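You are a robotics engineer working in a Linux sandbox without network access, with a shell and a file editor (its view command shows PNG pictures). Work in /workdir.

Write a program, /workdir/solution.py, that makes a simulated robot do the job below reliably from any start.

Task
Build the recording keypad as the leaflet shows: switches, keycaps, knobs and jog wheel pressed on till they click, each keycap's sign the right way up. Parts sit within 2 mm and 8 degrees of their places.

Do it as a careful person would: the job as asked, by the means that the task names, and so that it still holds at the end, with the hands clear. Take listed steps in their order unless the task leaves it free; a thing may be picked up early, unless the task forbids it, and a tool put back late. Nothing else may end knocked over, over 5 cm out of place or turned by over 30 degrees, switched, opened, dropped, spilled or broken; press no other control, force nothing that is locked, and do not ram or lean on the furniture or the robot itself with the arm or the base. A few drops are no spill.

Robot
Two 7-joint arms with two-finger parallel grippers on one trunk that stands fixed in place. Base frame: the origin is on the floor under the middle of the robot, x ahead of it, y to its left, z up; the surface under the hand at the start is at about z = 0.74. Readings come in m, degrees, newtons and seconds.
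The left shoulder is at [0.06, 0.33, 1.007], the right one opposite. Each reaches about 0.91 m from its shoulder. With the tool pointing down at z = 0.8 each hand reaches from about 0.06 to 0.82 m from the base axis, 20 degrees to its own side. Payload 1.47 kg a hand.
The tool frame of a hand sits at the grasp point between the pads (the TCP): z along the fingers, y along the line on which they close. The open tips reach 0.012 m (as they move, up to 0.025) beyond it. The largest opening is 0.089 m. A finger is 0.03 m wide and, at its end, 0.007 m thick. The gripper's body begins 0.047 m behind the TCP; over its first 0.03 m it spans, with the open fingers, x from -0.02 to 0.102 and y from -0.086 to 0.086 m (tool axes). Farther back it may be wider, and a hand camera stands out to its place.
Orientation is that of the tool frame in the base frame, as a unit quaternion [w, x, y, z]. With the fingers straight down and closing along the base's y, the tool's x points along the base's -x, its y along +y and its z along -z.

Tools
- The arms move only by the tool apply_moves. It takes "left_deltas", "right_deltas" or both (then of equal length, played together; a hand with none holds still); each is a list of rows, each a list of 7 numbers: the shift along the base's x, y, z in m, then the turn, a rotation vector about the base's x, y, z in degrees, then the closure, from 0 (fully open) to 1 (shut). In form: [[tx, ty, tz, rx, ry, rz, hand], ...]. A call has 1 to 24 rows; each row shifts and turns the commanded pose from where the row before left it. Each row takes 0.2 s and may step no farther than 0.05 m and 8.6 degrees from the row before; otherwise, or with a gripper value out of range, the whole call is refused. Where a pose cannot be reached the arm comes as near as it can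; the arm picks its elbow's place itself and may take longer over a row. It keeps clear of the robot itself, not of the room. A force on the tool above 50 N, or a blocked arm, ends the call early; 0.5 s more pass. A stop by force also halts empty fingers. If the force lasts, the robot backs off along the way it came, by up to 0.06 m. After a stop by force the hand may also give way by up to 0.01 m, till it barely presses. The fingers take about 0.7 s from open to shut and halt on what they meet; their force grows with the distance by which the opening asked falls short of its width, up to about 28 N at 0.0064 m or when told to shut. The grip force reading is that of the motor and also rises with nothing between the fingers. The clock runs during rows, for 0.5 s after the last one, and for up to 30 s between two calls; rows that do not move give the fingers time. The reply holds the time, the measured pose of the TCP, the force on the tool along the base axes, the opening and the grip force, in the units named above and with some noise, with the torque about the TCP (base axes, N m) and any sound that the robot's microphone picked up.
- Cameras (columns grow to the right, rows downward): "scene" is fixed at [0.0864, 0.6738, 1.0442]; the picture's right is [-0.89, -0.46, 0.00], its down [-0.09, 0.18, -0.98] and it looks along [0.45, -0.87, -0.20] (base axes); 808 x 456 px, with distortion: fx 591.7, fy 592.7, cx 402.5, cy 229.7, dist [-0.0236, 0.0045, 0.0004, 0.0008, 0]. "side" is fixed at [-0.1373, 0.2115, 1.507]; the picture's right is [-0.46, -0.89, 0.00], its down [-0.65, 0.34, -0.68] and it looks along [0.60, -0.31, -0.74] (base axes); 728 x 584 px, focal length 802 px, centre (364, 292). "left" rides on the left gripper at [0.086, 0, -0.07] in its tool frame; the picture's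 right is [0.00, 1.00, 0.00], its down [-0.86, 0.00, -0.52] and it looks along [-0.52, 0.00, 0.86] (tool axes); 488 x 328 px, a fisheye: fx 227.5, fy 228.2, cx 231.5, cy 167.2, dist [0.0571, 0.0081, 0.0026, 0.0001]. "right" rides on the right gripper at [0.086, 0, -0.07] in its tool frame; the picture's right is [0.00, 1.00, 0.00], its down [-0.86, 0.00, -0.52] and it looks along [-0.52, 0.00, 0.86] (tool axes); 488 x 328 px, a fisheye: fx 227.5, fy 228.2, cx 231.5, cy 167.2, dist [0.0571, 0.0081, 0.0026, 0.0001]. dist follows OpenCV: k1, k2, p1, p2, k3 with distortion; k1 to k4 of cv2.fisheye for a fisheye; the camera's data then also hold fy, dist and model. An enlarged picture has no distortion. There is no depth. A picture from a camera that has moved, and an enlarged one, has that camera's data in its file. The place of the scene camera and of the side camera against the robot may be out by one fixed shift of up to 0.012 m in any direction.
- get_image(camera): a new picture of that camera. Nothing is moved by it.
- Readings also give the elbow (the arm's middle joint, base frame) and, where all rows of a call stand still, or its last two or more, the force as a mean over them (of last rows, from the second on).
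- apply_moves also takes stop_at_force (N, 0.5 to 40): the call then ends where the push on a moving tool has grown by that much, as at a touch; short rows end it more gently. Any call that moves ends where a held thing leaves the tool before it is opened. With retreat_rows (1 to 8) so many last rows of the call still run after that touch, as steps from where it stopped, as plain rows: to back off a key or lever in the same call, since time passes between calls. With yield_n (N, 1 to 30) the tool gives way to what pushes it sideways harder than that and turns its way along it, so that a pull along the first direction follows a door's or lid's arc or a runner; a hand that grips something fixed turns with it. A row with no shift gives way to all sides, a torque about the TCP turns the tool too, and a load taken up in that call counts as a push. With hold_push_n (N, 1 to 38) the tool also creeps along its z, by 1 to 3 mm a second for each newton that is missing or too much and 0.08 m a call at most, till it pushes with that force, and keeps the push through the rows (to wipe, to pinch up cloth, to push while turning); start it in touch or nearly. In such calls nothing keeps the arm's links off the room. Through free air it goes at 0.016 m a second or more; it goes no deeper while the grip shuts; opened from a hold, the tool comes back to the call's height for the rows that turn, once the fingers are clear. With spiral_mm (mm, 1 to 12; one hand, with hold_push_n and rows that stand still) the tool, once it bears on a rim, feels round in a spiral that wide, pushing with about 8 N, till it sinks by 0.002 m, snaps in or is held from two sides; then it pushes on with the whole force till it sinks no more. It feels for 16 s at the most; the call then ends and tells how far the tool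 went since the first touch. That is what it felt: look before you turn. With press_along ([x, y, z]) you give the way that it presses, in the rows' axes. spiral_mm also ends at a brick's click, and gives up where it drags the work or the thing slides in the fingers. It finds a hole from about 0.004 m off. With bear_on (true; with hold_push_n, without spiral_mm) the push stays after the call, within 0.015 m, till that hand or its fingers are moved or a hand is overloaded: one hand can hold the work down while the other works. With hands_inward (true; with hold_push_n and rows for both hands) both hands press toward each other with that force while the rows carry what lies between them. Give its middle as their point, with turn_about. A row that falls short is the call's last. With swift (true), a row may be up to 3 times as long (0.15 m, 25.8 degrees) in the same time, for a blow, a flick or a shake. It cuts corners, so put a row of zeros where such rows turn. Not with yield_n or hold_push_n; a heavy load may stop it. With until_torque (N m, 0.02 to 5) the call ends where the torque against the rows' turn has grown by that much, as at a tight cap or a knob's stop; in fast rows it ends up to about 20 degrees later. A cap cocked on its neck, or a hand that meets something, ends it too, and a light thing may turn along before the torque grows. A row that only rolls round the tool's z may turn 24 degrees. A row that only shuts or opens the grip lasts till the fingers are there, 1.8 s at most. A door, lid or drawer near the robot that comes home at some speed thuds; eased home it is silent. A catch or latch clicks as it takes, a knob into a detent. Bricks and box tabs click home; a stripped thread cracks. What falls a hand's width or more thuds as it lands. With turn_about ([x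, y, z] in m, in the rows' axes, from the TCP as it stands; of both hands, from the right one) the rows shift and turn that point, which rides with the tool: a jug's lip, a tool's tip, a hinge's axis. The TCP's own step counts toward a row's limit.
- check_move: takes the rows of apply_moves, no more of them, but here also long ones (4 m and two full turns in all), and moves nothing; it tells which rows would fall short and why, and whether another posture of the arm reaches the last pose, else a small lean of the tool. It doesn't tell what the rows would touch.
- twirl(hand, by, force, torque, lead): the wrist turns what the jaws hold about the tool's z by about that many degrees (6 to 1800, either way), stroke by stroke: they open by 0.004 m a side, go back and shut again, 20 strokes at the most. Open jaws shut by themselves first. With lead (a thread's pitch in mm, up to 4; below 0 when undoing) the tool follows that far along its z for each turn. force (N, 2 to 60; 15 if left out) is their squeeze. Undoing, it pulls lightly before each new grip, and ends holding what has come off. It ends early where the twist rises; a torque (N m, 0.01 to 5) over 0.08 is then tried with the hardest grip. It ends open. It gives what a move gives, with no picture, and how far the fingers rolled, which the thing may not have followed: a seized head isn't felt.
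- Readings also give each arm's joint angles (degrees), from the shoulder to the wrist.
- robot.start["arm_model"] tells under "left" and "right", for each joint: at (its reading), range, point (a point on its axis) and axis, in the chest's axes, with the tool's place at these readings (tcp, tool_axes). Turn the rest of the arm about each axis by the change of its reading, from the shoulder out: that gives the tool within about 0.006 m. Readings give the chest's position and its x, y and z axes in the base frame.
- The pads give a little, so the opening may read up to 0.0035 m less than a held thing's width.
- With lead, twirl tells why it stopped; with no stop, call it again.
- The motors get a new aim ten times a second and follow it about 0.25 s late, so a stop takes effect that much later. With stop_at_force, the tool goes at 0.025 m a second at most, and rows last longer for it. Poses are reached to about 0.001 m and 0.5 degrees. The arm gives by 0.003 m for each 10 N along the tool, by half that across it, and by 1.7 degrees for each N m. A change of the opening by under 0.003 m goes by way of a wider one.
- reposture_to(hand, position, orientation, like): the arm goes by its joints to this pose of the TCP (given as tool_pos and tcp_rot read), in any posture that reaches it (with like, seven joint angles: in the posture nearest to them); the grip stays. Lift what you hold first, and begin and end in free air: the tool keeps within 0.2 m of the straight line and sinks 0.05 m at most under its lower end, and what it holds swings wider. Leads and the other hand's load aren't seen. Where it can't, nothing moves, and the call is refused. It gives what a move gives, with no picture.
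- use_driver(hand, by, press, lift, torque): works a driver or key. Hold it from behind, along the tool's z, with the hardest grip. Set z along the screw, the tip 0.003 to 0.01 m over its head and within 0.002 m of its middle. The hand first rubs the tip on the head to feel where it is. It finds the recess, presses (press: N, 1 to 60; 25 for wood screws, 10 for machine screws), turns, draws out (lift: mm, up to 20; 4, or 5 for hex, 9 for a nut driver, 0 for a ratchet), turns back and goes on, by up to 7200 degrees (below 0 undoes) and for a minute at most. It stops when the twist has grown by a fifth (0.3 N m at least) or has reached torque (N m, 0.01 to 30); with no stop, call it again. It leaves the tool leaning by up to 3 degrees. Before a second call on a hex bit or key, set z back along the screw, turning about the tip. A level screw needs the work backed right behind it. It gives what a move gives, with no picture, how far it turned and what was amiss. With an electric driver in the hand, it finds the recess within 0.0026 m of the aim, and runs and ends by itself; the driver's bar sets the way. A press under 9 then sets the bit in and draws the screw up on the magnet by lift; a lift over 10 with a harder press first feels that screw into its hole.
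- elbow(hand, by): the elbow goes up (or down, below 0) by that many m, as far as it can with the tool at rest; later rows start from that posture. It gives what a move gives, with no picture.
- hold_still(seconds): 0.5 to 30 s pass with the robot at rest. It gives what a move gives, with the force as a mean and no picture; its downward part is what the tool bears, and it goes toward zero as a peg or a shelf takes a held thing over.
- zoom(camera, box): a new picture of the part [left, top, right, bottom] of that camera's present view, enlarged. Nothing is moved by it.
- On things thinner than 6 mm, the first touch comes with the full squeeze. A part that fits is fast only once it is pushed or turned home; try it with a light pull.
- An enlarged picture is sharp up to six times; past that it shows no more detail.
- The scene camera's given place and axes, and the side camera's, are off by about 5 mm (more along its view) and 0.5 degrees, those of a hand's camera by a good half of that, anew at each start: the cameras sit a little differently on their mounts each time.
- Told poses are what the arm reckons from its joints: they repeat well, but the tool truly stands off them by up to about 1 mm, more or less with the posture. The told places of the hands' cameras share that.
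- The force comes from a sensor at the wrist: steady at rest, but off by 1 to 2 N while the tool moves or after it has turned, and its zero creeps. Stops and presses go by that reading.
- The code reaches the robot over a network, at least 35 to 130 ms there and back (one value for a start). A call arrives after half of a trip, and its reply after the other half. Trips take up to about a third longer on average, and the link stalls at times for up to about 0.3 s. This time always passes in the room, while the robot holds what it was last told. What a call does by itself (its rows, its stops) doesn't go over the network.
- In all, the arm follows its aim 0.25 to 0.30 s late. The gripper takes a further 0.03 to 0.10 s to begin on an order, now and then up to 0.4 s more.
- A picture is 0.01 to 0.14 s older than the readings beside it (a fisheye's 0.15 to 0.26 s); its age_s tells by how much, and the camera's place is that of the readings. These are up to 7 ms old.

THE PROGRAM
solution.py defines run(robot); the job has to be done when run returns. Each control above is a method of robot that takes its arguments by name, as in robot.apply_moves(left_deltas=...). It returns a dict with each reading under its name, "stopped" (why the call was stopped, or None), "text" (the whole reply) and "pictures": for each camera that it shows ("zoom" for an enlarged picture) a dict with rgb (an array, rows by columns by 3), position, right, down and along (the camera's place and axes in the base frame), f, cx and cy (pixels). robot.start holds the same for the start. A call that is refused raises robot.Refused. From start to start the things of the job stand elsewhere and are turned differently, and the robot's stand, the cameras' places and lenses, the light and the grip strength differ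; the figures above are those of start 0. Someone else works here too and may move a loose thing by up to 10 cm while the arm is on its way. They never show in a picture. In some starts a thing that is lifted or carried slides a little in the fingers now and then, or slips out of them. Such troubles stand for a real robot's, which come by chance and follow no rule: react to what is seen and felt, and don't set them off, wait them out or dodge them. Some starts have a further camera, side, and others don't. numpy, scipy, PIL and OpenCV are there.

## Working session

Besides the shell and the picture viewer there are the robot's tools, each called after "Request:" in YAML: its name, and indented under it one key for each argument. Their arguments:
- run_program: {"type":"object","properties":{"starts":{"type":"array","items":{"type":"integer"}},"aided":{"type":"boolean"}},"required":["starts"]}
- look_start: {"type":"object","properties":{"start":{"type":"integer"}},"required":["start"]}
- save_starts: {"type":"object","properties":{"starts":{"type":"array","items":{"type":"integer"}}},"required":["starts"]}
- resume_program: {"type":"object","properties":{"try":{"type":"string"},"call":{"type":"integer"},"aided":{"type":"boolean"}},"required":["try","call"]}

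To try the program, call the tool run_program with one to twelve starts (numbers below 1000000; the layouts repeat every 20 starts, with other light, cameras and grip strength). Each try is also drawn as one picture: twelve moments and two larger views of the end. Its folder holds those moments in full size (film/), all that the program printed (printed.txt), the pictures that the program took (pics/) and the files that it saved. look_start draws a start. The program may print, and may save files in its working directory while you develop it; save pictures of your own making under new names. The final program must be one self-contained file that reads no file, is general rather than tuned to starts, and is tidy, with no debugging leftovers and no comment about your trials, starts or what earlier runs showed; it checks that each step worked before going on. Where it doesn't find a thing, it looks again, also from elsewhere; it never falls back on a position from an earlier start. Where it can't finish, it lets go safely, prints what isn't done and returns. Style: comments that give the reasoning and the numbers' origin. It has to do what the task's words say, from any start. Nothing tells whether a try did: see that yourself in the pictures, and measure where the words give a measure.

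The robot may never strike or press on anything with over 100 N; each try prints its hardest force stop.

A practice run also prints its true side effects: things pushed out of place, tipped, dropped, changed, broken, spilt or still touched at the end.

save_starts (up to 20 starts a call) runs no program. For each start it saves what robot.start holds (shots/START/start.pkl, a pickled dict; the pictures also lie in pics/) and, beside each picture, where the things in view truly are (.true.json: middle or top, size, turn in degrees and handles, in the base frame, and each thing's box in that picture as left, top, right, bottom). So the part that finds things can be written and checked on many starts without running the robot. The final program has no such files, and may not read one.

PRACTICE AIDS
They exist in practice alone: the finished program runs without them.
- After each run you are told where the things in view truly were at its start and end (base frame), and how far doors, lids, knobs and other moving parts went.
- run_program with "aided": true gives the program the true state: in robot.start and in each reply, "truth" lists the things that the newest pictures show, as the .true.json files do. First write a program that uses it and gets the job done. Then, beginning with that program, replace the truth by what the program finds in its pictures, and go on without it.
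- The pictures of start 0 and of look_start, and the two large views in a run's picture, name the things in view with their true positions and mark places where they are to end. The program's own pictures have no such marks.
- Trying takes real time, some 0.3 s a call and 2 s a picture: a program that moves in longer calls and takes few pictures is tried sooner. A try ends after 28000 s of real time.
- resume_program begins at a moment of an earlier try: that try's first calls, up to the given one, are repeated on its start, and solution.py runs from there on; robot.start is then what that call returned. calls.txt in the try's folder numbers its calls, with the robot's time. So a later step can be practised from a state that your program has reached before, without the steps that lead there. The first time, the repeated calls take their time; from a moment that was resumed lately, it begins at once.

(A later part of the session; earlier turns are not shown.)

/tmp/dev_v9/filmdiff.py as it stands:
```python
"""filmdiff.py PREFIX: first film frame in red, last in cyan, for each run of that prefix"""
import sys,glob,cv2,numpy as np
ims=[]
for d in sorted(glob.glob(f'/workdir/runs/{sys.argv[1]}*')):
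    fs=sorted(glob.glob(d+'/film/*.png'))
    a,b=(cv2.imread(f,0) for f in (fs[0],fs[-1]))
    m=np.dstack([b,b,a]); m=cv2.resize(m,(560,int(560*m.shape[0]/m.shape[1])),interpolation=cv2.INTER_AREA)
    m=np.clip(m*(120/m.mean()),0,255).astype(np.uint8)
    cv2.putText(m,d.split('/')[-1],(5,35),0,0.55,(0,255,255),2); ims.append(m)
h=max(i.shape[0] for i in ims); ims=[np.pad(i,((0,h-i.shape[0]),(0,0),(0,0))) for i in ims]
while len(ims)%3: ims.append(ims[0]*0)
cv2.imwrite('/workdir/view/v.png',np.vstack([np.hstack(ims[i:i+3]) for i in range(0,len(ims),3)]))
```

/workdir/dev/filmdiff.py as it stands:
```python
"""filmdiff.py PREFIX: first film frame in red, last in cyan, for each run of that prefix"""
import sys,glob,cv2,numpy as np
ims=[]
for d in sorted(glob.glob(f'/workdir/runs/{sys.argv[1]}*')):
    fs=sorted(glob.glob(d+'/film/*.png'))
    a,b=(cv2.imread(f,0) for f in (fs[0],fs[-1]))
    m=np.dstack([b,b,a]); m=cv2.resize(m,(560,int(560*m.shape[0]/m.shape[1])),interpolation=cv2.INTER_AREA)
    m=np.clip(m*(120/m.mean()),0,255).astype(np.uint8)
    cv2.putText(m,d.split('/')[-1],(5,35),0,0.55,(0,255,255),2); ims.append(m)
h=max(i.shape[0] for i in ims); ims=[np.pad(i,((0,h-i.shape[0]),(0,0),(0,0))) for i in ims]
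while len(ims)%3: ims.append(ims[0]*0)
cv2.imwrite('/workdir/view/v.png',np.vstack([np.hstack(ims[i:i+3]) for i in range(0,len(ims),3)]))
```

Request:
run_program:
  starts: [500,501,502,503,504,505,506,507,508,509,510,511]

```text
start 500: the program ran to its end; ended at 633 s after 439 calls; force stops 0; side effects: none; picture: runs/027_start500/film.png
truly, at the start (base frame, m): keypad case middle [0.326, -0.034, 0.757], turned -179.0 degrees; key switch middle [0.26, 0.135, 0.749], turned 103.0 degrees; key switch middle [0.303, 0.083, 0.749], turned -5.0 degrees; key switch middle [0.369, 0.069, 0.749], turned -148.0 degrees; key switch middle [0.387, 0.115, 0.754], turned -90.0 degrees; key switch middle [0.544, 0.171, 0.749], turned 171.0 degrees; key switch middle [0.437, 0.175, 0.754], turned -90.0 degrees; key switch middle [0.437, 0.145, 0.754], turned -90.0 degrees; key switch middle [0.534, 0.024, 0.749], turned -116.0 degrees; blue keycap middle [0.503, -0.183, 0.745], turned -66.0 degrees; black keycap middle [0.465, -0.396, 0.745], turned 80.0 degrees; green keycap middle [0.545, -0.304, 0.745], turned -117.0 degrees; red keycap middle [0.464, -0.09, 0.745], turned 11.0 degrees; orange keycap middle [0.431, -0.324, 0.745], turned 29.0 degrees; purple keycap middle [0.337, -0.149, 0.745], turned -179.0 degrees; yellow keycap middle [0.494, -0.231, 0.745], turned -94.0 degrees
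truly, at the end (base frame, m): keypad case middle [0.325, -0.035, 0.757], turned -179.0 degrees; key switch middle [0.347, -0.033, 0.763], turned 91.0 degrees; key switch middle [0.322, -0.034, 0.763], turned 1.0 degrees; key switch middle [0.397, -0.032, 0.763], turned -89.0 degrees; key switch middle [0.372, -0.033, 0.763], turned -90.0 degrees; key switch middle [0.321, 0.011, 0.763], turned 91.0 degrees; key switch middle [0.346, 0.012, 0.763], turned -89.0 degrees; key switch middle [0.371, 0.012, 0.763], turned -179.0 degrees; key switch middle [0.396, 0.013, 0.763], turned -90.0 degrees; blue keycap middle [0.396, 0.013, 0.775], turned -178.0 degrees; black keycap middle [0.371, 0.012, 0.775], turned -179.0 degrees; green keycap middle [0.346, 0.012, 0.775], turned -180.0 degrees; red keycap middle [0.321, 0.011, 0.775], turned -179.0 degrees; orange keycap middle [0.397, -0.032, 0.775], turned -180.0 degrees; purple keycap middle [0.372, -0.033, 0.775], turned -179.0 degrees; yellow keycap middle [0.347, -0.033, 0.775], turned -180.0 degrees
All parts clicked and were seen home.

start 501: the program ran to its end; ended at 811 s after 529 calls; force stops 0; side effects: none; picture: runs/027_start501/film.png
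truly, at the start (base frame, m): keypad case middle [0.515, 0.077, 0.757], turned 173.0 degrees; key switch middle [0.638, 0.327, 0.749], turned -140.0 degrees; key switch middle [0.407, 0.299, 0.749], turned -158.0 degrees; key switch middle [0.534, 0.291, 0.754], turned -88.0 degrees; key switch middle [0.417, 0.24, 0.749], turned 97.0 degrees; key switch middle [0.673, 0.315, 0.749], turned 97.0 degrees; key switch middle [0.583, 0.323, 0.754], turned -88.0 degrees; key switch middle [0.584, 0.293, 0.754], turned -88.0 degrees; key switch middle [0.717, 0.194, 0.749], turned 50.0 degrees; blue keycap middle [0.594, -0.125, 0.745], turned -101.0 degrees; black keycap middle [0.508, -0.155, 0.745], turned -66.0 degrees; green keycap middle [0.61, -0.053, 0.745], turned -120.0 degrees; red keycap middle [0.536, -0.092, 0.745], turned -114.0 degrees; orange keycap middle [0.564, -0.192, 0.745], turned -165.0 degrees; purple keycap middle [0.497, -0.05, 0.745], turned 39.0 degrees; yellow keycap middle [0.66, 0.115, 0.745], turned -165.0 degrees
truly, at the end (base frame, m): keypad case middle [0.515, 0.077, 0.757], turned 173.0 degrees; key switch middle [0.592, 0.114, 0.763], turned 173.0 degrees; key switch middle [0.537, 0.075, 0.763], turned 173.0 degrees; key switch middle [0.562, 0.072, 0.763], turned -97.0 degrees; key switch middle [0.518, 0.123, 0.763], turned 83.0 degrees; key switch middle [0.512, 0.078, 0.763], turned 83.0 degrees; key switch middle [0.543, 0.12, 0.763], turned -97.0 degrees; key switch middle [0.567, 0.117, 0.763], turned 173.0 degrees; key switch middle [0.587, 0.069, 0.763], turned 83.0 degrees; blue keycap middle [0.592, 0.114, 0.775], turned 173.0 degrees; black keycap middle [0.567, 0.117, 0.775], turned 173.0 degrees; green keycap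 middle [0.543, 0.12, 0.775], turned 173.0 degrees; red keycap middle [0.518, 0.123, 0.775], turned 173.0 degrees; orange keycap middle [0.587, 0.069, 0.775], turned 173.0 degrees; purple keycap middle [0.562, 0.072, 0.775], turned 172.0 degrees; yellow keycap middle [0.537, 0.075, 0.775], turned 172.0 degrees
switch: the switch is not where it was seen
All parts clicked and were seen home.

start 502: the program ran to its end; ended at 699 s after 471 calls; force stops 0; side effects: none; picture: runs/027_start502/film.png
truly, at the start (base frame, m): keypad case middle [0.441, 0.071, 0.757], turned -3.0 degrees; key switch middle [0.404, 0.319, 0.749], turned -69.0 degrees; key switch middle [0.477, 0.359, 0.749], turned -149.0 degrees; key switch middle [0.487, 0.245, 0.754], turned -90.0 degrees; key switch middle [0.595, 0.227, 0.749], turned -102.0 degrees; key switch middle [0.572, 0.311, 0.749], turned -144.0 degrees; key switch middle [0.701, 0.232, 0.749], turned 65.0 degrees; key switch middle [0.537, 0.245, 0.754], turned -90.0 degrees; key switch middle [0.537, 0.215, 0.754], turned -90.0 degrees; blue keycap middle [0.625, -0.054, 0.745], turned -118.0 degrees; black keycap middle [0.503, -0.251, 0.745], turned 162.0 degrees; green keycap middle [0.616, -0.12, 0.745], turned -7.0 degrees; red keycap middle [0.5, -0.142, 0.745], turned 18.0 degrees; orange keycap middle [0.556, -0.147, 0.745], turned 60.0 degrees; purple keycap middle [0.585, -0.071, 0.745], turned -67.0 degrees; yellow keycap middle [0.63, 0.09, 0.745], turned 122.0 degrees
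truly, at the end (base frame, m): keypad case middle [0.441, 0.071, 0.757], turned -3.0 degrees; key switch middle [0.369, 0.075, 0.763], turned -93.0 degrees; key switch middle [0.394, 0.073, 0.763], turned 176.0 degrees; key switch middle [0.419, 0.072, 0.763], turned -93.0 degrees; key switch middle [0.444, 0.07, 0.763], turned -93.0 degrees; key switch middle [0.441, 0.025, 0.763], turned 177.0 degrees; key switch middle [0.366, 0.03, 0.763], turned -3.0 degrees; key switch middle [0.391, 0.028, 0.763], turned 177.0 degrees; key switch middle [0.416, 0.027, 0.763], turned -93.0 degrees; blue keycap middle [0.366, 0.03, 0.775], turned -3.0 degrees; black keycap middle [0.391, 0.028, 0.775], turned -3.0 degrees; green keycap middle [0.416, 0.027, 0.775], turned -3.0 degrees; red keycap middle [0.441, 0.025, 0.775], turned -3.0 degrees; orange keycap middle [0.369, 0.075, 0.775], turned -3.0 degrees; purple keycap middle [0.394, 0.073, 0.775], turned -3.0 degrees; yellow keycap middle [0.419, 0.072, 0.775], turned -3.0 degrees
All parts clicked and were seen home.

start 503: the program ran to its end; ended at 703 s after 479 calls; force stops 0; side effects: none; picture: runs/027_start503/film.png
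truly, at the start (base frame, m): keypad case middle [0.578, 0.062, 0.757], turned -98.0 degrees; key switch middle [0.373, 0.274, 0.749], turned -50.0 degrees; key switch middle [0.338, 0.265, 0.749], turned 97.0 degrees; key switch middle [0.32, 0.121, 0.749], turned 168.0 degrees; key switch middle [0.437, 0.215, 0.754], turned -90.0 degrees; key switch middle [0.487, 0.305, 0.754], turned -90.0 degrees; key switch middle [0.487, 0.275, 0.754], turned -90.0 degrees; key switch middle [0.487, 0.245, 0.754], turned -90.0 degrees; key switch middle [0.487, 0.215, 0.754], turned -90.0 degrees; blue keycap middle [0.484, -0.127, 0.745], turned -109.0 degrees; black keycap middle [0.437, -0.212, 0.745], turned 168.0 degrees; green keycap middle [0.64, -0.163, 0.745], turned -42.0 degrees; red keycap middle [0.378, -0.067, 0.745], turned 108.0 degrees; orange keycap middle [0.466, -0.248, 0.745], turned -172.0 degrees; purple keycap middle [0.421, -0.162, 0.745], turned 39.0 degrees; yellow keycap middle [0.594, -0.145, 0.745], turned -179.0 degrees
truly, at the end (base frame, m): keypad case middle [0.577, 0.062, 0.757], turned -98.0 degrees; key switch middle [0.542, 0.14, 0.763], turned -8.0 degrees; key switch middle [0.576, 0.059, 0.763], turned 172.0 degrees; key switch middle [0.579, 0.084, 0.763], turned 172.0 degrees; key switch middle [0.583, 0.109, 0.763], turned -98.0 degrees; key switch middle [0.531, 0.066, 0.763], turned -98.0 degrees; key switch middle [0.535, 0.09, 0.763], turned -98.0 degrees; key switch middle [0.538, 0.115, 0.763], turned -98.0 degrees; key switch middle [0.586, 0.134, 0.763], turned -98.0 degrees; blue keycap middle [0.542, 0.14, 0.775], turned -98.0 degrees; black keycap middle [0.538, 0.115, 0.775], turned -98.0 degrees; green keycap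 middle [0.535, 0.09, 0.775], turned -97.0 degrees; red keycap middle [0.531, 0.066, 0.775], turned -98.0 degrees; orange keycap middle [0.586, 0.134, 0.775], turned -98.0 degrees; purple keycap middle [0.583, 0.109, 0.775], turned -98.0 degrees; yellow keycap middle [0.579, 0.084, 0.775], turned -98.0 degrees
black keycap: the part has slipped out of the fingers
All parts clicked and were seen home.

start 504: the program ran to its end; ended at 718 s after 494 calls; force stops 0; side effects: none; picture: runs/027_start504/film.png
truly, at the start (base frame, m): keypad case middle [0.551, 0.118, 0.757], turned -153.0 degrees; key switch middle [0.336, 0.275, 0.749], turned 105.0 degrees; key switch middle [0.327, 0.217, 0.749], turned 56.0 degrees; key switch middle [0.365, 0.314, 0.749], turned 75.0 degrees; key switch middle [0.365, 0.205, 0.749], turned -20.0 degrees; key switch middle [0.487, 0.355, 0.754], turned -90.0 degrees; key switch middle [0.373, 0.376, 0.749], turned 155.0 degrees; key switch middle [0.487, 0.295, 0.754], turned -90.0 degrees; key switch middle [0.487, 0.265, 0.754], turned -90.0 degrees; blue keycap middle [0.421, -0.036, 0.745], turned -29.0 degrees; black keycap middle [0.302, -0.037, 0.745], turned -29.0 degrees; green keycap middle [0.592, -0.019, 0.745], turned 88.0 degrees; red keycap middle [0.37, 0.018, 0.745], turned -137.0 degrees; orange keycap middle [0.424, -0.183, 0.745], turned -108.0 degrees; purple keycap middle [0.304, -0.105, 0.745], turned 91.0 degrees; yellow keycap middle [0.545, -0.07, 0.745], turned -89.0 degrees
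truly, at the end (base frame, m): keypad case middle [0.55, 0.119, 0.757], turned -153.0 degrees; key switch middle [0.592, 0.141, 0.763], turned 117.0 degrees; key switch middle [0.569, 0.13, 0.763], turned 28.0 degrees; key switch middle [0.547, 0.118, 0.763], turned 28.0 degrees; key switch middle [0.571, 0.181, 0.763], turned 27.0 degrees; key switch middle [0.593, 0.193, 0.763], turned -152.0 degrees; key switch middle [0.614, 0.153, 0.763], turned 118.0 degrees; key switch middle [0.549, 0.169, 0.763], turned -153.0 degrees; key switch middle [0.526, 0.158, 0.763], turned -63.0 degrees; blue keycap middle [0.593, 0.193, 0.775], turned -152.0 degrees; black keycap middle [0.571, 0.181, 0.775], turned -153.0 degrees; green keycap middle [0.549, 0.169, 0.775], turned -153.0 degrees; red keycap middle [0.526, 0.158, 0.775], turned -153.0 degrees; orange keycap middle [0.614, 0.153, 0.775], turned -153.0 degrees; purple keycap middle [0.592, 0.141, 0.775], turned -153.0 degrees; yellow keycap middle [0.569, 0.13, 0.775], turned -153.0 degrees
teal knob: the teal knob has slid too far in the fingers
All parts clicked and were seen home.

start 505: the program ran to its end; ended at 671 s after 454 calls; force stops 0; side effects: none; picture: runs/027_start505/film.png
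truly, at the start (base frame, m): keypad case middle [0.52, 0.058, 0.757], turned -66.0 degrees; key switch middle [0.292, 0.216, 0.749], turned -174.0 degrees; key switch middle [0.332, 0.233, 0.749], turned 65.0 degrees; key switch middle [0.374, 0.241, 0.749], turned 134.0 degrees; key switch middle [0.437, 0.215, 0.754], turned -90.0 degrees; key switch middle [0.61, 0.245, 0.749], turned -82.0 degrees; key switch middle [0.487, 0.275, 0.754], turned -90.0 degrees; key switch middle [0.487, 0.245, 0.754], turned -90.0 degrees; key switch middle [0.487, 0.215, 0.754], turned -90.0 degrees; blue keycap middle [0.469, -0.182, 0.745], turned -73.0 degrees; black keycap middle [0.314, -0.206, 0.745], turned -50.0 degrees; green keycap middle [0.413, -0.091, 0.745], turned 174.0 degrees; red keycap middle [0.369, -0.024, 0.745], turned 27.0 degrees; orange keycap middle [0.395, -0.216, 0.745], turned 128.0 degrees; purple keycap middle [0.349, -0.151, 0.745], turned -65.0 degrees; yellow keycap middle [0.575, -0.086, 0.745], turned -89.0 degrees
truly, at the end (base frame, m): keypad case middle [0.519, 0.058, 0.757], turned -66.0 degrees; key switch middle [0.52, 0.054, 0.763], turned 115.0 degrees; key switch middle [0.499, 0.1, 0.763], turned 25.0 degrees; key switch middle [0.489, 0.123, 0.763], turned 115.0 degrees; key switch middle [0.51, 0.077, 0.763], turned -155.0 degrees; key switch middle [0.479, 0.036, 0.763], turned -65.0 degrees; key switch middle [0.468, 0.059, 0.763], turned -155.0 degrees; key switch middle [0.448, 0.104, 0.763], turned -65.0 degrees; key switch middle [0.458, 0.081, 0.763], turned -66.0 degrees; blue keycap middle [0.448, 0.104, 0.775], turned -66.0 degrees; black keycap middle [0.458, 0.081, 0.775], turned -66.0 degrees; green keycap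 middle [0.468, 0.059, 0.775], turned -66.0 degrees; red keycap middle [0.479, 0.036, 0.775], turned -66.0 degrees; orange keycap middle [0.489, 0.123, 0.775], turned -66.0 degrees; purple keycap middle [0.499, 0.1, 0.775], turned -65.0 degrees; yellow keycap middle [0.51, 0.077, 0.775], turned -66.0 degrees
All parts clicked and were seen home.

start 506: the program ran to its end; ended at 639 s after 449 calls; force stops 0; side effects: none; picture: runs/027_start506/film.png
truly, at the start (base frame, m): keypad case middle [0.409, -0.034, 0.757], turned -95.0 degrees; key switch middle [0.366, 0.138, 0.749], turned -86.0 degrees; key switch middle [0.487, 0.175, 0.754], turned -90.0 degrees; key switch middle [0.487, 0.145, 0.754], turned -90.0 degrees; key switch middle [0.424, 0.143, 0.749], turned 82.0 degrees; key switch middle [0.408, 0.217, 0.749], turned -4.0 degrees; key switch middle [0.537, 0.175, 0.754], turned -90.0 degrees; key switch middle [0.537, 0.145, 0.754], turned -90.0 degrees; key switch middle [0.635, 0.027, 0.749], turned 6.0 degrees; blue keycap middle [0.484, -0.169, 0.745], turned -109.0 degrees; black keycap middle [0.464, -0.345, 0.745], turned -54.0 degrees; green keycap middle [0.534, -0.277, 0.745], turned -90.0 degrees; red keycap middle [0.515, -0.071, 0.745], turned 12.0 degrees; orange keycap middle [0.575, -0.229, 0.745], turned 17.0 degrees; purple keycap middle [0.423, -0.28, 0.745], turned -24.0 degrees; yellow keycap middle [0.643, -0.069, 0.745], turned -158.0 degrees
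truly, at the end (base frame, m): keypad case middle [0.408, -0.034, 0.757], turned -94.0 degrees; key switch middle [0.409, -0.012, 0.763], turned -94.0 degrees; key switch middle [0.368, 0.041, 0.763], turned -95.0 degrees; key switch middle [0.411, 0.013, 0.763], turned -95.0 degrees; key switch middle [0.413, 0.038, 0.763], turned 86.0 degrees; key switch middle [0.366, 0.016, 0.763], turned -4.0 degrees; key switch middle [0.362, -0.034, 0.763], turned -94.0 degrees; key switch middle [0.407, -0.037, 0.763], turned -94.0 degrees; key switch middle [0.364, -0.009, 0.763], turned -4.0 degrees; blue keycap middle [0.368, 0.041, 0.775], turned -95.0 degrees; black keycap middle [0.366, 0.016, 0.775], turned -94.0 degrees; green keycap middle [0.364, -0.009, 0.775], turned -94.0 degrees; red keycap middle [0.362, -0.034, 0.775], turned -94.0 degrees; orange keycap middle [0.413, 0.038, 0.775], turned -94.0 degrees; purple keycap middle [0.411, 0.013, 0.775], turned -94.0 degrees; yellow keycap middle [0.409, -0.012, 0.775], turned -95.0 degrees
All parts clicked and were seen home.

start 507: the program ran to its end; ended at 629 s after 439 calls; force stops 0; side effects: none; picture: runs/027_start507/film.png
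truly, at the start (base frame, m): keypad case middle [0.327, -0.088, 0.757], turned -177.0 degrees; key switch middle [0.394, 0.248, 0.754], turned -93.0 degrees; key switch middle [0.392, 0.218, 0.754], turned -93.0 degrees; key switch middle [0.339, 0.163, 0.749], turned -8.0 degrees; key switch middle [0.335, 0.029, 0.749], turned -98.0 degrees; key switch middle [0.444, 0.245, 0.754], turned -93.0 degrees; key switch middle [0.442, 0.215, 0.754], turned -93.0 degrees; key switch middle [0.441, 0.185, 0.754], turned -93.0 degrees; key switch middle [0.44, 0.093, 0.749], turned -38.0 degrees; blue keycap middle [0.477, -0.264, 0.745], turned 144.0 degrees; black keycap middle [0.33, -0.296, 0.745], turned 111.0 degrees; green keycap middle [0.561, -0.221, 0.745], turned -29.0 degrees; red keycap middle [0.315, -0.189, 0.745], turned -96.0 degrees; orange keycap middle [0.52, -0.345, 0.745], turned -140.0 degrees; purple keycap middle [0.411, -0.263, 0.745], turned -13.0 degrees; yellow keycap middle [0.488, -0.195, 0.745], turned -82.0 degrees
truly, at the end (base frame, m): keypad case middle [0.325, -0.089, 0.757], turned -178.0 degrees; key switch middle [0.32, -0.043, 0.763], turned -87.0 degrees; key switch middle [0.395, -0.04, 0.763], turned -178.0 degrees; key switch middle [0.372, -0.086, 0.763], turned 2.0 degrees; key switch middle [0.397, -0.085, 0.763], turned -88.0 degrees; key switch middle [0.345, -0.042, 0.763], turned -178.0 degrees; key switch middle [0.37, -0.041, 0.763], turned -177.0 degrees; key switch middle [0.322, -0.088, 0.763], turned -177.0 degrees; key switch middle [0.347, -0.087, 0.763], turned -87.0 degrees; blue keycap middle [0.395, -0.04, 0.775], turned -178.0 degrees; black keycap middle [0.37, -0.041, 0.775], turned -177.0 degrees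; green keycap middle [0.345, -0.042, 0.775], turned -177.0 degrees; red keycap middle [0.32, -0.043, 0.775], turned -178.0 degrees; orange keycap middle [0.397, -0.085, 0.775], turned -178.0 degrees; purple keycap middle [0.372, -0.086, 0.775], turned -177.0 degrees; yellow keycap middle [0.347, -0.087, 0.775], turned -178.0 degrees
All parts clicked and were seen home.

start 508: the program ran to its end; ended at 680 s after 464 calls; force stops 0; side effects: none; picture: runs/027_start508/film.png
truly, at the start (base frame, m): keypad case middle [0.462, 0.06, 0.757], turned -90.0 degrees; key switch middle [0.396, 0.294, 0.754], turned -95.0 degrees; key switch middle [0.271, 0.248, 0.749], turned 38.0 degrees; key switch middle [0.498, 0.272, 0.749], turned -38.0 degrees; key switch middle [0.289, 0.117, 0.749], turned -109.0 degrees; key switch middle [0.445, 0.336, 0.748], turned -81.0 degrees; key switch middle [0.443, 0.26, 0.754], turned -95.0 degrees; key switch middle [0.441, 0.23, 0.754], turned -95.0 degrees; key switch middle [0.439, 0.201, 0.754], turned -95.0 degrees; blue keycap middle [0.369, -0.169, 0.745], turned 73.0 degrees; black keycap middle [0.306, -0.227, 0.745], turned 91.0 degrees; green keycap middle [0.493, -0.224, 0.745], turned -86.0 degrees; red keycap middle [0.308, -0.047, 0.745], turned -145.0 degrees; orange keycap middle [0.337, -0.296, 0.745], turned -163.0 degrees; purple keycap middle [0.337, -0.124, 0.745], turned -148.0 degrees; yellow keycap middle [0.603, -0.039, 0.745], turned -62.0 degrees
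truly, at the end (base frame, m): keypad case middle [0.461, 0.06, 0.757], turned -90.0 degrees; key switch middle [0.415, 0.132, 0.763], turned -89.0 degrees; key switch middle [0.46, 0.107, 0.763], turned 0.0 degrees; key switch middle [0.46, 0.057, 0.763], turned -90.0 degrees; key switch middle [0.46, 0.082, 0.763], turned -90.0 degrees; key switch middle [0.415, 0.057, 0.763], turned 90.0 degrees; key switch middle [0.415, 0.082, 0.763], turned -89.0 degrees; key switch middle [0.415, 0.107, 0.763], turned -89.0 degrees; key switch middle [0.46, 0.132, 0.763], turned -90.0 degrees; blue keycap middle [0.415, 0.132, 0.775], turned -89.0 degrees; black keycap middle [0.415, 0.107, 0.775], turned -90.0 degrees; green keycap middle [0.415, 0.082, 0.775], turned -89.0 degrees; red keycap middle [0.415, 0.057, 0.775], turned -90.0 degrees; orange keycap middle [0.46, 0.132, 0.775], turned -90.0 degrees; purple keycap middle [0.46, 0.107, 0.775], turned -90.0 degrees; yellow keycap middle [0.46, 0.082, 0.775], turned -90.0 degrees
All parts clicked and were seen home.

start 509: the program ran to its end; ended at 712 s after 463 calls; force stops 0; side effects: none; picture: runs/027_start509/film.png
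truly, at the start (base frame, m): keypad case middle [0.462, 0.16, 0.757], turned -90.0 degrees; key switch middle [0.307, 0.316, 0.749], turned -78.0 degrees; key switch middle [0.353, 0.378, 0.749], turned 34.0 degrees; key switch middle [0.263, 0.282, 0.749], turned -79.0 degrees; key switch middle [0.246, 0.244, 0.749], turned -40.0 degrees; key switch middle [0.513, 0.471, 0.749], turned -133.0 degrees; key switch middle [0.437, 0.375, 0.754], turned -90.0 degrees; key switch middle [0.437, 0.345, 0.754], turned -90.0 degrees; key switch middle [0.318, 0.257, 0.749], turned 134.0 degrees; blue keycap middle [0.391, -0.044, 0.745], turned -69.0 degrees; black keycap middle [0.355, -0.165, 0.745], turned 19.0 degrees; green keycap middle [0.49, -0.07, 0.745], turned 168.0 degrees; red keycap middle [0.322, 0.19, 0.745], turned 112.0 degrees; orange keycap middle [0.341, -0.103, 0.745], turned -12.0 degrees; purple keycap middle [0.247, 0.012, 0.745], turned 60.0 degrees; yellow keycap middle [0.511, -0.026, 0.745], turned 99.0 degrees
truly, at the end (base frame, m): keypad case middle [0.461, 0.16, 0.757], turned -90.0 degrees; key switch middle [0.415, 0.182, 0.763], turned -90.0 degrees; key switch middle [0.415, 0.157, 0.763], turned 90.0 degrees; key switch middle [0.415, 0.232, 0.763], turned -90.0 degrees; key switch middle [0.415, 0.207, 0.763], turned -90.0 degrees; key switch middle [0.46, 0.182, 0.763], turned -179.0 degrees; key switch middle [0.46, 0.207, 0.763], turned -90.0 degrees; key switch middle [0.46, 0.232, 0.763], turned -90.0 degrees; key switch middle [0.46, 0.157, 0.763], turned 91.0 degrees; blue keycap middle [0.415, 0.232, 0.775], turned -90.0 degrees; black keycap middle [0.415, 0.207, 0.775], turned -90.0 degrees; green keycap middle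 [0.415, 0.182, 0.775], turned -90.0 degrees; red keycap middle [0.415, 0.157, 0.775], turned -90.0 degrees; orange keycap middle [0.46, 0.232, 0.775], turned -90.0 degrees; purple keycap middle [0.46, 0.207, 0.775], turned -90.0 degrees; yellow keycap middle [0.46, 0.182, 0.775], turned -90.0 degrees
All parts clicked and were seen home.

start 510: the program ran to its end; ended at 1115 s after 588 calls; force stops 0; side effects: none; picture: runs/027_start510/film.png
truly, at the start (base frame, m): keypad case middle [0.443, 0.08, 0.757], turned 2.0 degrees; key switch middle [0.53, 0.382, 0.749], turned -142.0 degrees; key switch middle [0.421, 0.301, 0.754], turned -106.0 degrees; key switch middle [0.332, 0.325, 0.749], turned -56.0 degrees; key switch middle [0.382, 0.181, 0.749], turned 118.0 degrees; key switch middle [0.478, 0.316, 0.754], turned -106.0 degrees; key switch middle [0.469, 0.287, 0.754], turned -106.0 degrees; key switch middle [0.461, 0.258, 0.754], turned -106.0 degrees; key switch middle [0.453, 0.229, 0.754], turned -106.0 degrees; blue keycap middle [0.432, -0.088, 0.745], turned -173.0 degrees; black keycap middle [0.398, -0.177, 0.745], turned -86.0 degrees; green keycap middle [0.52, -0.142, 0.745], turned -162.0 degrees; red keycap middle [0.443, -0.154, 0.745], turned 160.0 degrees; orange keycap middle [0.343, -0.161, 0.745], turned -177.0 degrees; purple keycap middle [0.298, -0.142, 0.745], turned 106.0 degrees; yellow keycap middle [0.573, 0.0, 0.745], turned 65.0 degrees
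truly, at the end (base frame, m): keypad case middle [0.443, 0.08, 0.757], turned 2.0 degrees; key switch middle [0.447, 0.034, 0.763], turned 92.0 degrees; key switch middle [0.421, 0.078, 0.763], turned -89.0 degrees; key switch middle [0.396, 0.077, 0.763], turned -89.0 degrees; key switch middle [0.371, 0.077, 0.763], turned -178.0 degrees; key switch middle [0.397, 0.032, 0.763], turned -178.0 degrees; key switch middle [0.422, 0.033, 0.763], turned -178.0 degrees; key switch middle [0.372, 0.032, 0.763], turned -178.0 degrees; key switch middle [0.446, 0.079, 0.763], turned 1.0 degrees; blue keycap middle [0.372, 0.032, 0.775], turned 1.0 degrees; black keycap middle [0.397, 0.032, 0.775], turned 1.0 degrees; green keycap middle [0.422, 0.033, 0.775], turned 1.0 degrees; red keycap middle [0.447, 0.034, 0.775], turned 1.0 degrees; orange keycap middle [0.371, 0.077, 0.775], turned 2.0 degrees; purple keycap middle [0.396, 0.077, 0.775], turned 2.0 degrees; yellow keycap middle [0.421, 0.078, 0.775], turned 2.0 degrees
switch: the fingers did not close on the switch
switch: the part has slipped out of the fingers
switch: the switch is not where it was seen
switch: the switch is not where it was seen
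All parts clicked and were seen home.

start 511: the program ran to its end; ended at 780 s after 508 calls; force stops 0; side effects: none; picture: runs/027_start511/film.png
truly, at the start (base frame, m): keypad case middle [0.374, -0.038, 0.757], turned -66.0 degrees; key switch middle [0.363, 0.255, 0.749], turned 69.0 degrees; key switch middle [0.387, 0.175, 0.754], turned -90.0 degrees; key switch middle [0.311, 0.113, 0.749], turned 117.0 degrees; key switch middle [0.387, 0.115, 0.754], turned -90.0 degrees; key switch middle [0.555, 0.125, 0.749], turned 79.0 degrees; key switch middle [0.592, 0.114, 0.749], turned -107.0 degrees; key switch middle [0.437, 0.145, 0.754], turned -90.0 degrees; key switch middle [0.518, 0.122, 0.749], turned 42.0 degrees; blue keycap middle [0.518, -0.133, 0.745], turned -123.0 degrees; black keycap middle [0.456, -0.284, 0.745], turned 42.0 degrees; green keycap middle [0.573, -0.226, 0.745], turned 149.0 degrees; red keycap middle [0.335, -0.2, 0.745], turned -109.0 degrees; orange keycap middle [0.555, -0.374, 0.745], turned -153.0 degrees; purple keycap middle [0.37, -0.247, 0.745], turned -60.0 degrees; yellow keycap middle [0.569, -0.085, 0.745], turned 105.0 degrees
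truly, at the end (base frame, m): keypad case middle [0.373, -0.04, 0.757], turned -65.0 degrees; key switch middle [0.362, -0.021, 0.763], turned 25.0 degrees; key switch middle [0.332, -0.062, 0.763], turned -155.0 degrees; key switch middle [0.341, 0.025, 0.763], turned 115.0 degrees; key switch middle [0.322, -0.04, 0.763], turned -155.0 degrees; key switch middle [0.3, 0.006, 0.763], turned 25.0 degrees; key switch middle [0.311, -0.017, 0.763], turned -155.0 degrees; key switch middle [0.373, -0.043, 0.763], turned -155.0 degrees; key switch middle [0.352, 0.002, 0.763], turned 25.0 degrees; blue keycap middle [0.3, 0.006, 0.775], turned -65.0 degrees; black keycap middle [0.311, -0.017, 0.775], turned -65.0 degrees; green keycap middle [0.322, -0.04, 0.775], turned -65.0 degrees; red keycap middle [0.332, -0.062, 0.775], turned -65.0 degrees; orange keycap middle [0.341, 0.025, 0.775], turned -65.0 degrees; purple keycap middle [0.352, 0.002, 0.775], turned -65.0 degrees; yellow keycap middle [0.362, -0.021, 0.775], turned -65.0 degrees
red keycap: the fingers did not close on the red keycap
All parts clicked and were seen home.
```

```bash
cd /workdir; cp solution.py /tmp/solution_run027.py; cat dev/endview.py | head -50; timeout 300 python3 dev/endview.py 027_start500:325,-35,-179 027_start501:515,77,173 027_start502:441,71,-3 027_start503:577,62,-98 027_start504:550,119,-153 027_start505:519,58,-66 027_start506:408,-34,-94 027_start507:325,-89,-178 027_start508:461,60,-90 027_start509:461,160,-90 027_start510:443,80,2 027_start511:373,-40,-65; cp view/v.png view/end027.png; timeout 200 python3 dev/filmdiff.py 027; cp view/v.png view/diff027.png
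```

```text
"""endview.py RUN:x,y,yaw ... : the last whole-keypad picture of a try, rectified onto the case at the keycaps' height"""
import sys,json,glob,cv2,numpy as np
tiles=[]
for a in sys.argv[1:]:
    run,c=a.split(':'); x,y,yaw=map(float,c.split(','))
    fs=sorted(glob.glob(f'/workdir/runs/{run}/pics/*_zoom.json'),key=lambda f:int(f.split('/')[-1].split('_')[0]))
    S=2.0; u,v=np.meshgrid(np.arange(-105,105,1/S),np.arange(76,-76,-1/S)); t=np.radians(yaw)
    P=np.stack([x+u*np.cos(t)-v*np.sin(t),y+u*np.sin(t)+v*np.cos(t),np.full_like(u,779)],-1)/1e3
    for f in fs[::-1]:
        d=json.load(open(f))
        if 0.945<d['position'][2]<1.1: break
    im=cv2.imread(f[:-4]+'png'); q=P-np.array(d['position'])
    z=q@np.array(d['along']); px=d['cx']+d['f']*(q@np.array(d['right']))/z; py=d['cy']+d['f']*(q@np.array(d['down']))/z
    out=cv2.remap(im,px.astype(np.float32),py.astype(np.float32),cv2.INTER_CUBIC)
    cv2.putText(out,f"{run[4:]} pic {f.split('/')[-1].split('_')[0]} ({len(fs)-1-fs.index(f)} later)",(3,14),0,0.5,(0,255,255),1); tiles.append(out)
while len(tiles)%3: tiles.append(np.zeros_like(tiles[0]))
cv2.imwrite('/workdir/view/v.png',np.vstack([np.hstack(tiles[i:i+3]) for i in range(0,len(tiles),3)]))
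```

View /workdir/view/end027.png

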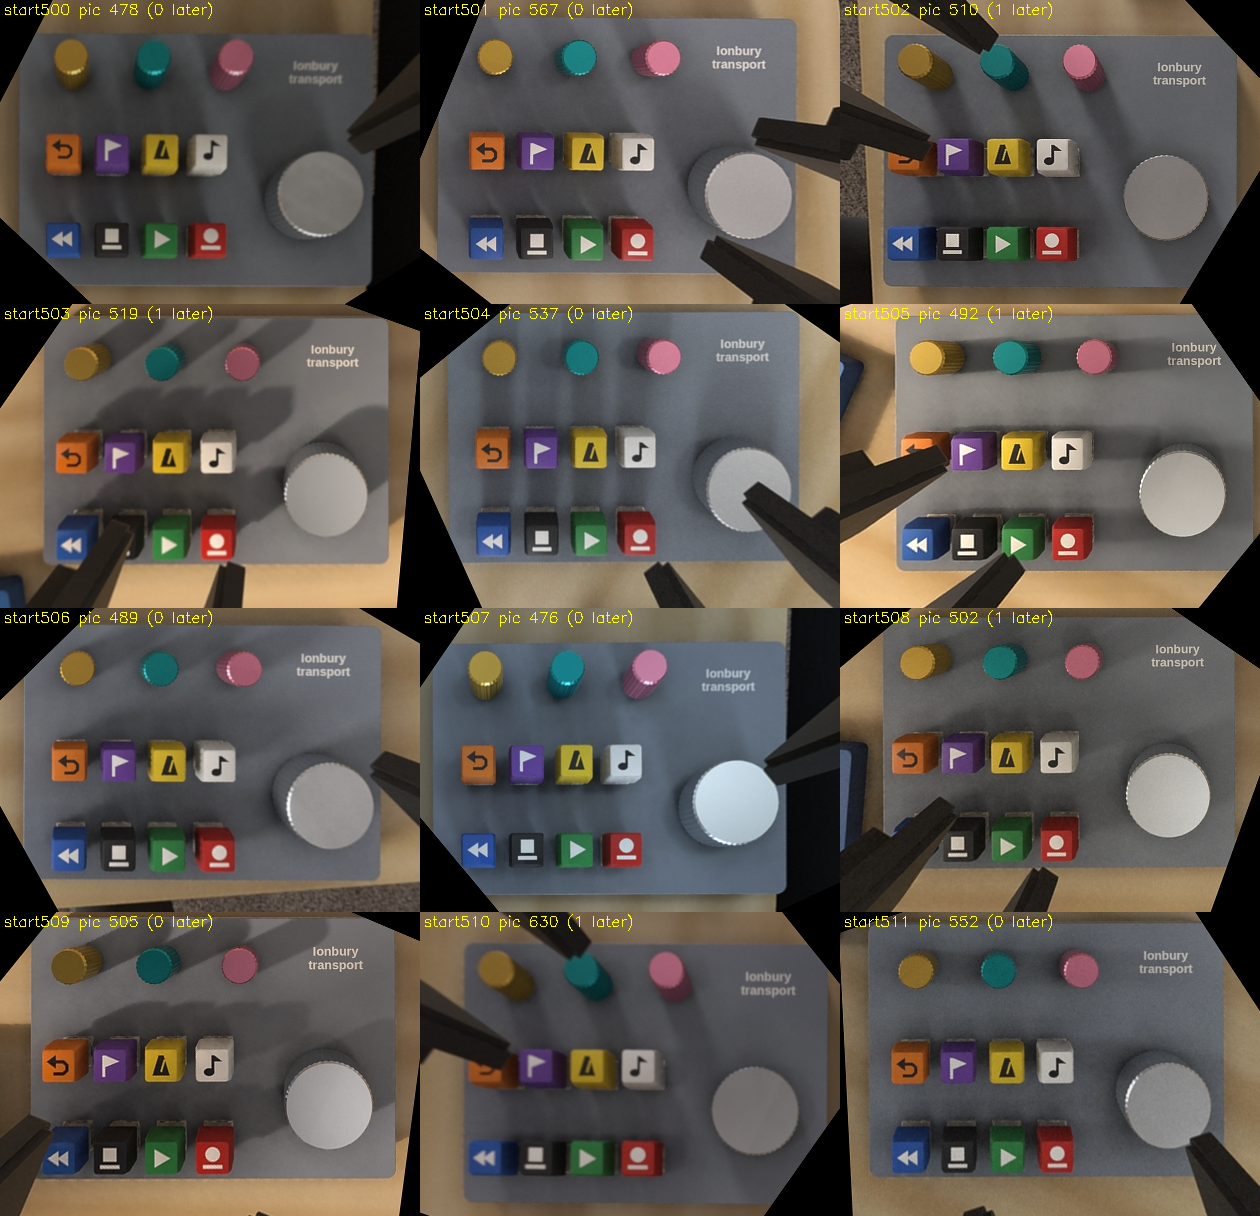

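View /workdir/view/diff027.png

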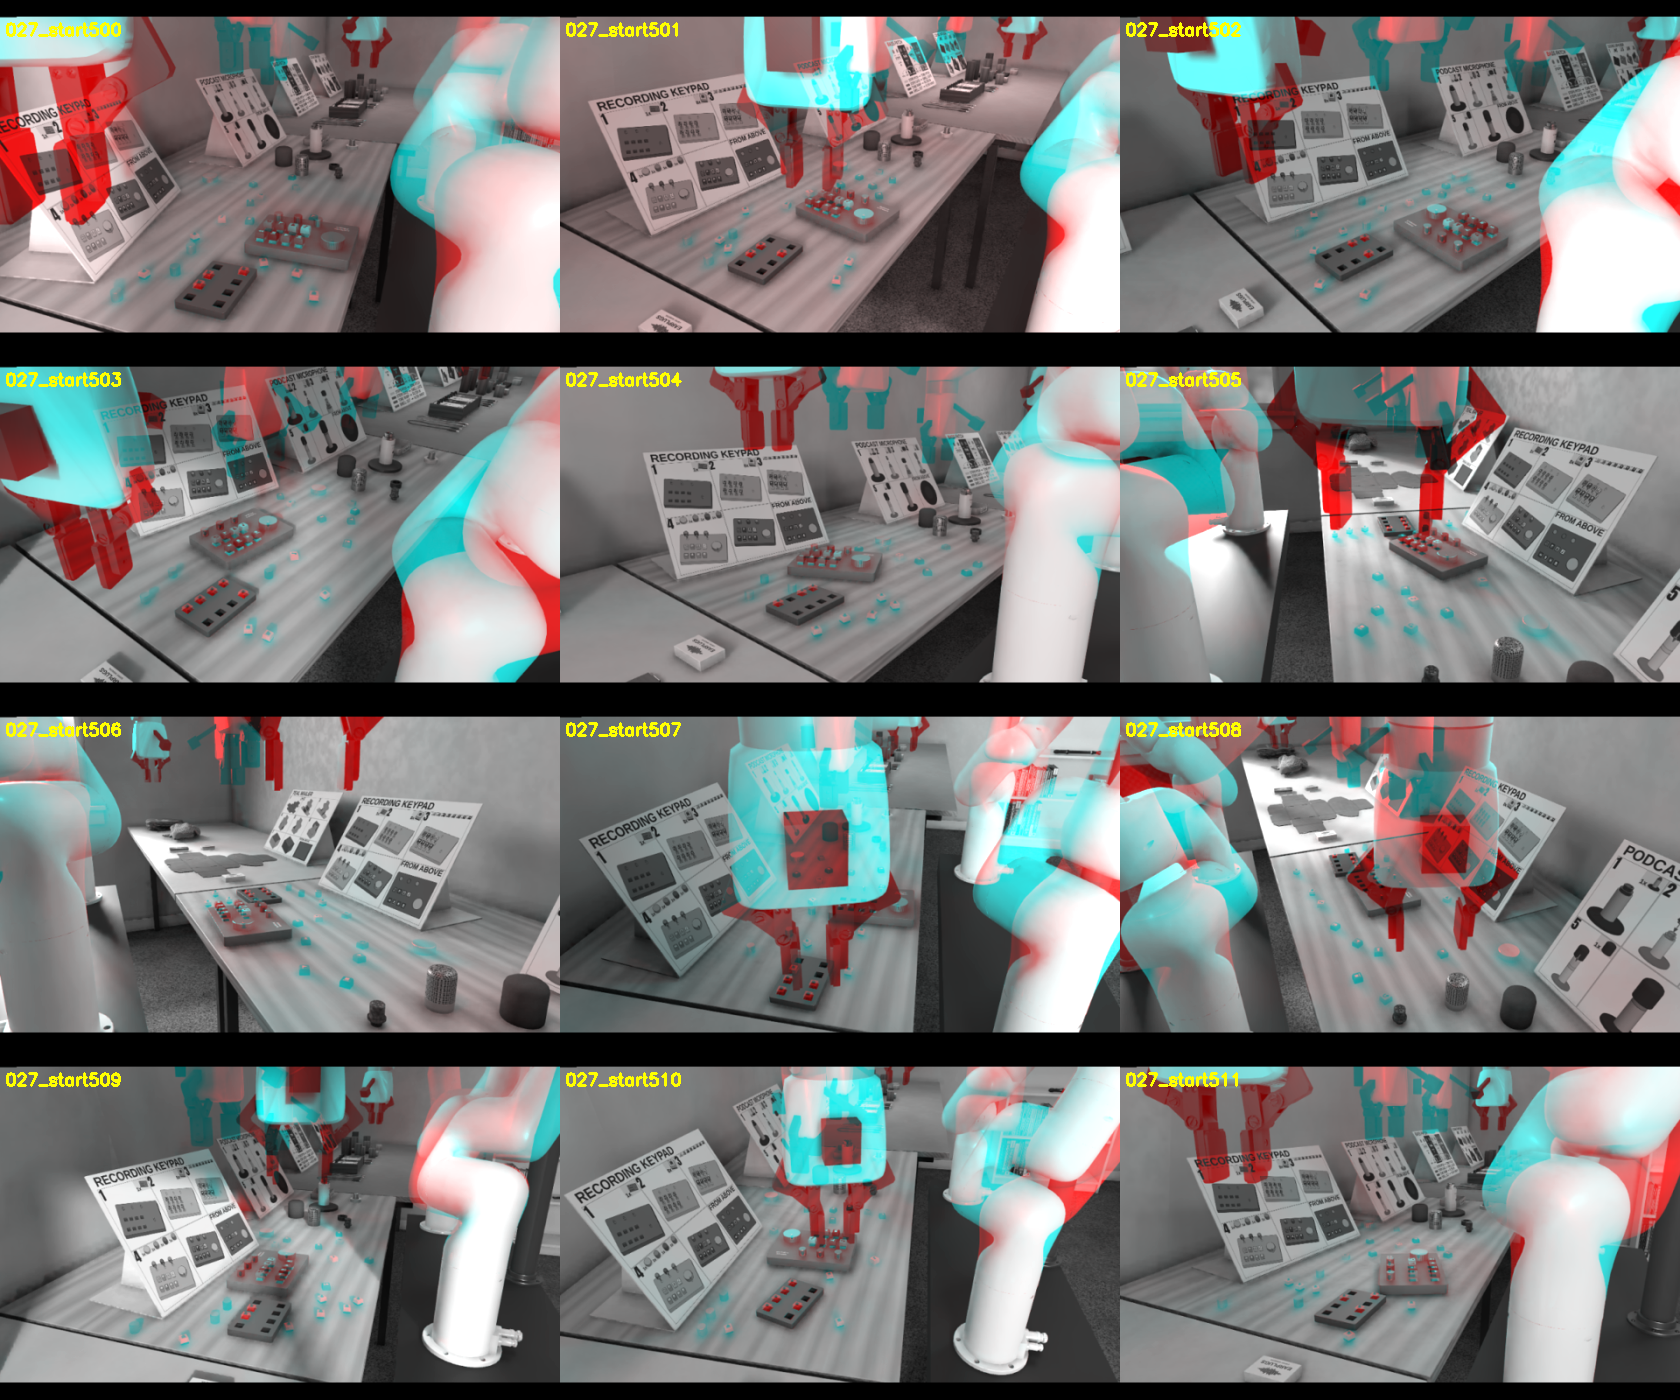

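```bash
cd /workdir; head -5 runs/027_start510/calls.txt | cut -c1-300; grep -c . runs/027_start510/calls.txt; grep -n 'reposture' runs/027_start510/calls.txt | cut -c1-100; grep -il 'thud' runs/027_*/*.txt; ls runs/027_start510 runs/027_start510/film
```

```text
1 0.9 s apply_moves
2 4.1 s reposture_to
3 5.1 s apply_moves
4 7.4 s reposture_to
5 9.5 s apply_moves
588
2:2 4.1 s reposture_to
4:4 7.4 s reposture_to
15:15 17.8 s reposture_to
34:34 53.0 s reposture_to
65:65 134.4 s reposture_to
89:89 175.6 s reposture_to
100:100 185.8 s reposture_to
138:138 268.2 s reposture_to
149:149 279.2 s reposture_to
165:165 387.9 s reposture_to
176:176 398.4 s reposture_to
260:260 542.2 s reposture_to
267:267 617.8 s reposture_to
278:278 627.1 s reposture_to
301:301 689.6 s reposture_to
334:334 744.0 s reposture_to
357:357 783.8 s reposture_to
498:498 974.2 s reposture_to
561:561 1069.1 s reposture_to
581:581 1100.6 s reposture_to
588:588 1114.9 s reposture_to
runs/027_start510:
calls.txt
film
film.png
pics
printed.txt
solution.py

runs/027_start510/film:
00_0s.png
01_25s.png
02_53s.png
03_122s.png
04_163s.png
05_228s.png
06_284s.png
07_403s.png
08_516s.png
09_744s.png
10_917s.png
11_1115s.png
```

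```bash
cd /workdir; sed -n 110,200p runs/027_start510/calls.txt | awk '{printf "%s:%s:%s  ", $1,$2,substr($4,1,2)} END{print ""}'; sed -n 240,300p runs/027_start510/calls.txt | awk '{printf "%s:%s:%s  ", $1,$2,substr($4,1,2)} END{print ""}'; ls runs/027_start510/pics | grep png | sed -n 1,140p | tr '\n' ' '
```

```text
110:228.0:ap  111:228.1:zo  112:230.2:ap  113:232.2:ap  114:233.3:ap  115:236.6:ap  116:236.7:zo  117:237.3:zo  118:238.4:ap  119:239.3:ap  120:240.1:ap  121:240.9:ap  122:241.8:ap  123:243.2:ap  124:244.1:ap  125:244.9:ap  126:246.0:ap  127:247.2:ap  128:247.3:zo  129:251.5:ap  130:251.6:zo  131:253.6:ap  132:255.7:ap  133:256.7:ap  134:260.5:ap  135:261.6:ap  136:262.8:ap  137:264.7:ap  138:268.2:re  139:270.7:ap  140:270.8:zo  141:271.0:zo  142:273.0:ap  143:273.1:zo  144:273.3:zo  145:275.4:ap  146:275.5:zo  147:275.6:zo  148:276.5:ap  149:279.2:re  150:281.7:ap  151:281.8:zo  152:281.9:zo  153:284.0:ap  154:284.1:zo  155:284.3:zo  156:286.3:ap  157:286.4:zo  158:286.6:zo  159:320.2:ap  160:320.4:zo  161:352.7:ap  162:352.9:zo  163:382.5:ap  164:384.3:ap  165:387.9:re  166:390.8:ap  167:390.9:zo  168:391.0:zo  169:393.1:ap  170:393.2:zo  171:393.4:zo  172:395.4:ap  173:395.5:zo  174:395.7:zo  175:396.5:ap  176:398.4:re  177:400.4:ap  178:400.5:zo  179:400.7:zo  180:402.7:ap  181:402.8:zo  182:403.0:zo  183:405.0:ap  184:405.1:zo  185:405.3:zo  186:438.7:ap  187:438.9:zo  188:440.9:ap  189:442.9:ap  190:444.0:ap  191:448.9:ap  192:449.0:zo  193:449.6:zo  194:450.7:ap  195:451.6:ap  196:452.4:ap  197:454.1:ap  198:454.9:ap  199:455.7:ap  200:457.2:ap  
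240:511.2:ap  241:511.3:zo  242:516.0:ap  243:516.1:zo  244:518.2:ap  245:520.2:ap  246:521.3:ap  247:526.4:ap  248:526.5:zo  249:527.0:zo  250:528.2:ap  251:529.1:ap  252:530.9:ap  253:531.8:ap  254:532.6:ap  255:533.5:ap  256:534.5:ap  257:535.8:ap  258:535.9:zo  259:538.3:ap  260:542.2:re  261:546.2:ap  262:546.4:zo  263:580.4:ap  264:580.5:zo  265:611.8:ap  266:613.4:ap  267:617.8:re  268:619.6:ap  269:619.8:zo  270:619.9:zo  271:622.0:ap  272:622.1:zo  273:622.2:zo  274:624.3:ap  275:624.4:zo  276:624.6:zo  277:625.5:ap  278:627.1:re  279:628.9:ap  280:629.0:zo  281:629.2:zo  282:631.2:ap  283:631.4:zo  284:631.5:zo  285:633.6:ap  286:633.7:zo  287:633.8:zo  288:667.1:ap  289:667.2:zo  290:670.0:ap  291:672.5:ap  292:673.5:ap  293:677.0:ap  294:677.1:zo  295:678.8:ap  296:680.2:ap  297:682.2:ap  298:683.3:ap  299:684.8:ap  300:686.9:ap  
000_left.png 000_right.png 000_scene.png 000_side.png 007_zoom.png 008_zoom.png 011_zoom.png 012_zoom.png 014_zoom.png 015_zoom.png 020_zoom.png 021_zoom.png 023_zoom.png 024_zoom.png 027_zoom.png 028_zoom.png 031_zoom.png 033_zoom.png 036_zoom.png 038_zoom.png 046_zoom.png 049_zoom.png 051_zoom.png 054_zoom.png 057_zoom.png 063_zoom.png 064_zoom.png 077_zoom.png 084_zoom.png 090_zoom.png 091_zoom.png 097_zoom.png 100_zoom.png 110_zoom.png 111_zoom.png 113_zoom.png 114_zoom.png 117_zoom.png 118_zoom.png 122_zoom.png 123_zoom.png 125_zoom.png 126_zoom.png 128_zoom.png 129_zoom.png 133_zoom.png 138_zoom.png 139_zoom.png 151_zoom.png 153_zoom.png 165_zoom.png 166_zoom.png 168_zoom.png 169_zoom.png 171_zoom.png 172_zoom.png 176_zoom.png 177_zoom.png 180_zoom.png 181_zoom.png 183_zoom.png 184_zoom.png 187_zoom.png 190_zoom.png 196_zoom.png 197_zoom.png 199_zoom.png 200_zoom.png 202_zoom.png 203_zoom.png 207_zoom.png 208_zoom.png 211_zoom.png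 212_zoom.png 214_zoom.png 215_zoom.png 218_zoom.png 223_zoom.png 224_zoom.png 233_zoom.png 236_zoom.png 241_zoom.png 242_zoom.png 253_zoom.png 256_zoom.png 261_zoom.png 262_zoom.png 274_zoom.png 277_zoom.png 282_zoom.png 283_zoom.png 292_zoom.png 297_zoom.png 300_zoom.png 306_zoom.png 307_zoom.png 309_zoom.png 310_zoom.png 312_zoom.png 313_zoom.png 317_zoom.png 318_zoom.png 320_zoom.png 321_zoom.png 323_zoom.png 324_zoom.png 327_zoom.png 332_zoom.png 341_zoom.png 347_zoom.png 354_zoom.png 359_zoom.png 360_zoom.png 371_zoom.png 376_zoom.png 378_zoom.png 384_zoom.png 385_zoom.png 395_zoom.png 400_zoom.png 405_zoom.png 406_zoom.png 417_zoom.png 419_zoom.png 424_zoom.png 425_zoom.png 438_zoom.png 440_zoom.png 445_zoom.png 446_zoom.png 454_zoom.png 456_zoom.png 463_zoom.png 464_zoom.png 476_zoom.png 478_zoom.png 483_zoom.png 484_zoom.png 496_zoom.png 500_zoom.png 
```

```bash
cd /workdir; python3 - <<'E'
import cv2,numpy as np
ks=[84,90,91,97,100,153,187,190,218,223,297,300,327,332,341,347]
t=[]
for k in ks:
    im=cv2.imread(f'runs/027_start510/pics/{k:03d}_zoom.png'); s=300/max(im.shape[:2]); im=cv2.resize(im,None,fx=s,fy=s)
    o=np.zeros((300,300,3),np.uint8); o[:im.shape[0],:im.shape[1]]=im; cv2.putText(o,str(k),(4,16),0,0.6,(0,255,255),2); t.append(o)
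cv2.imwrite('view/v.png',np.vstack([np.hstack(t[i:i+4]) for i in range(0,16,4)]))
E
```

```text
(no output)
```

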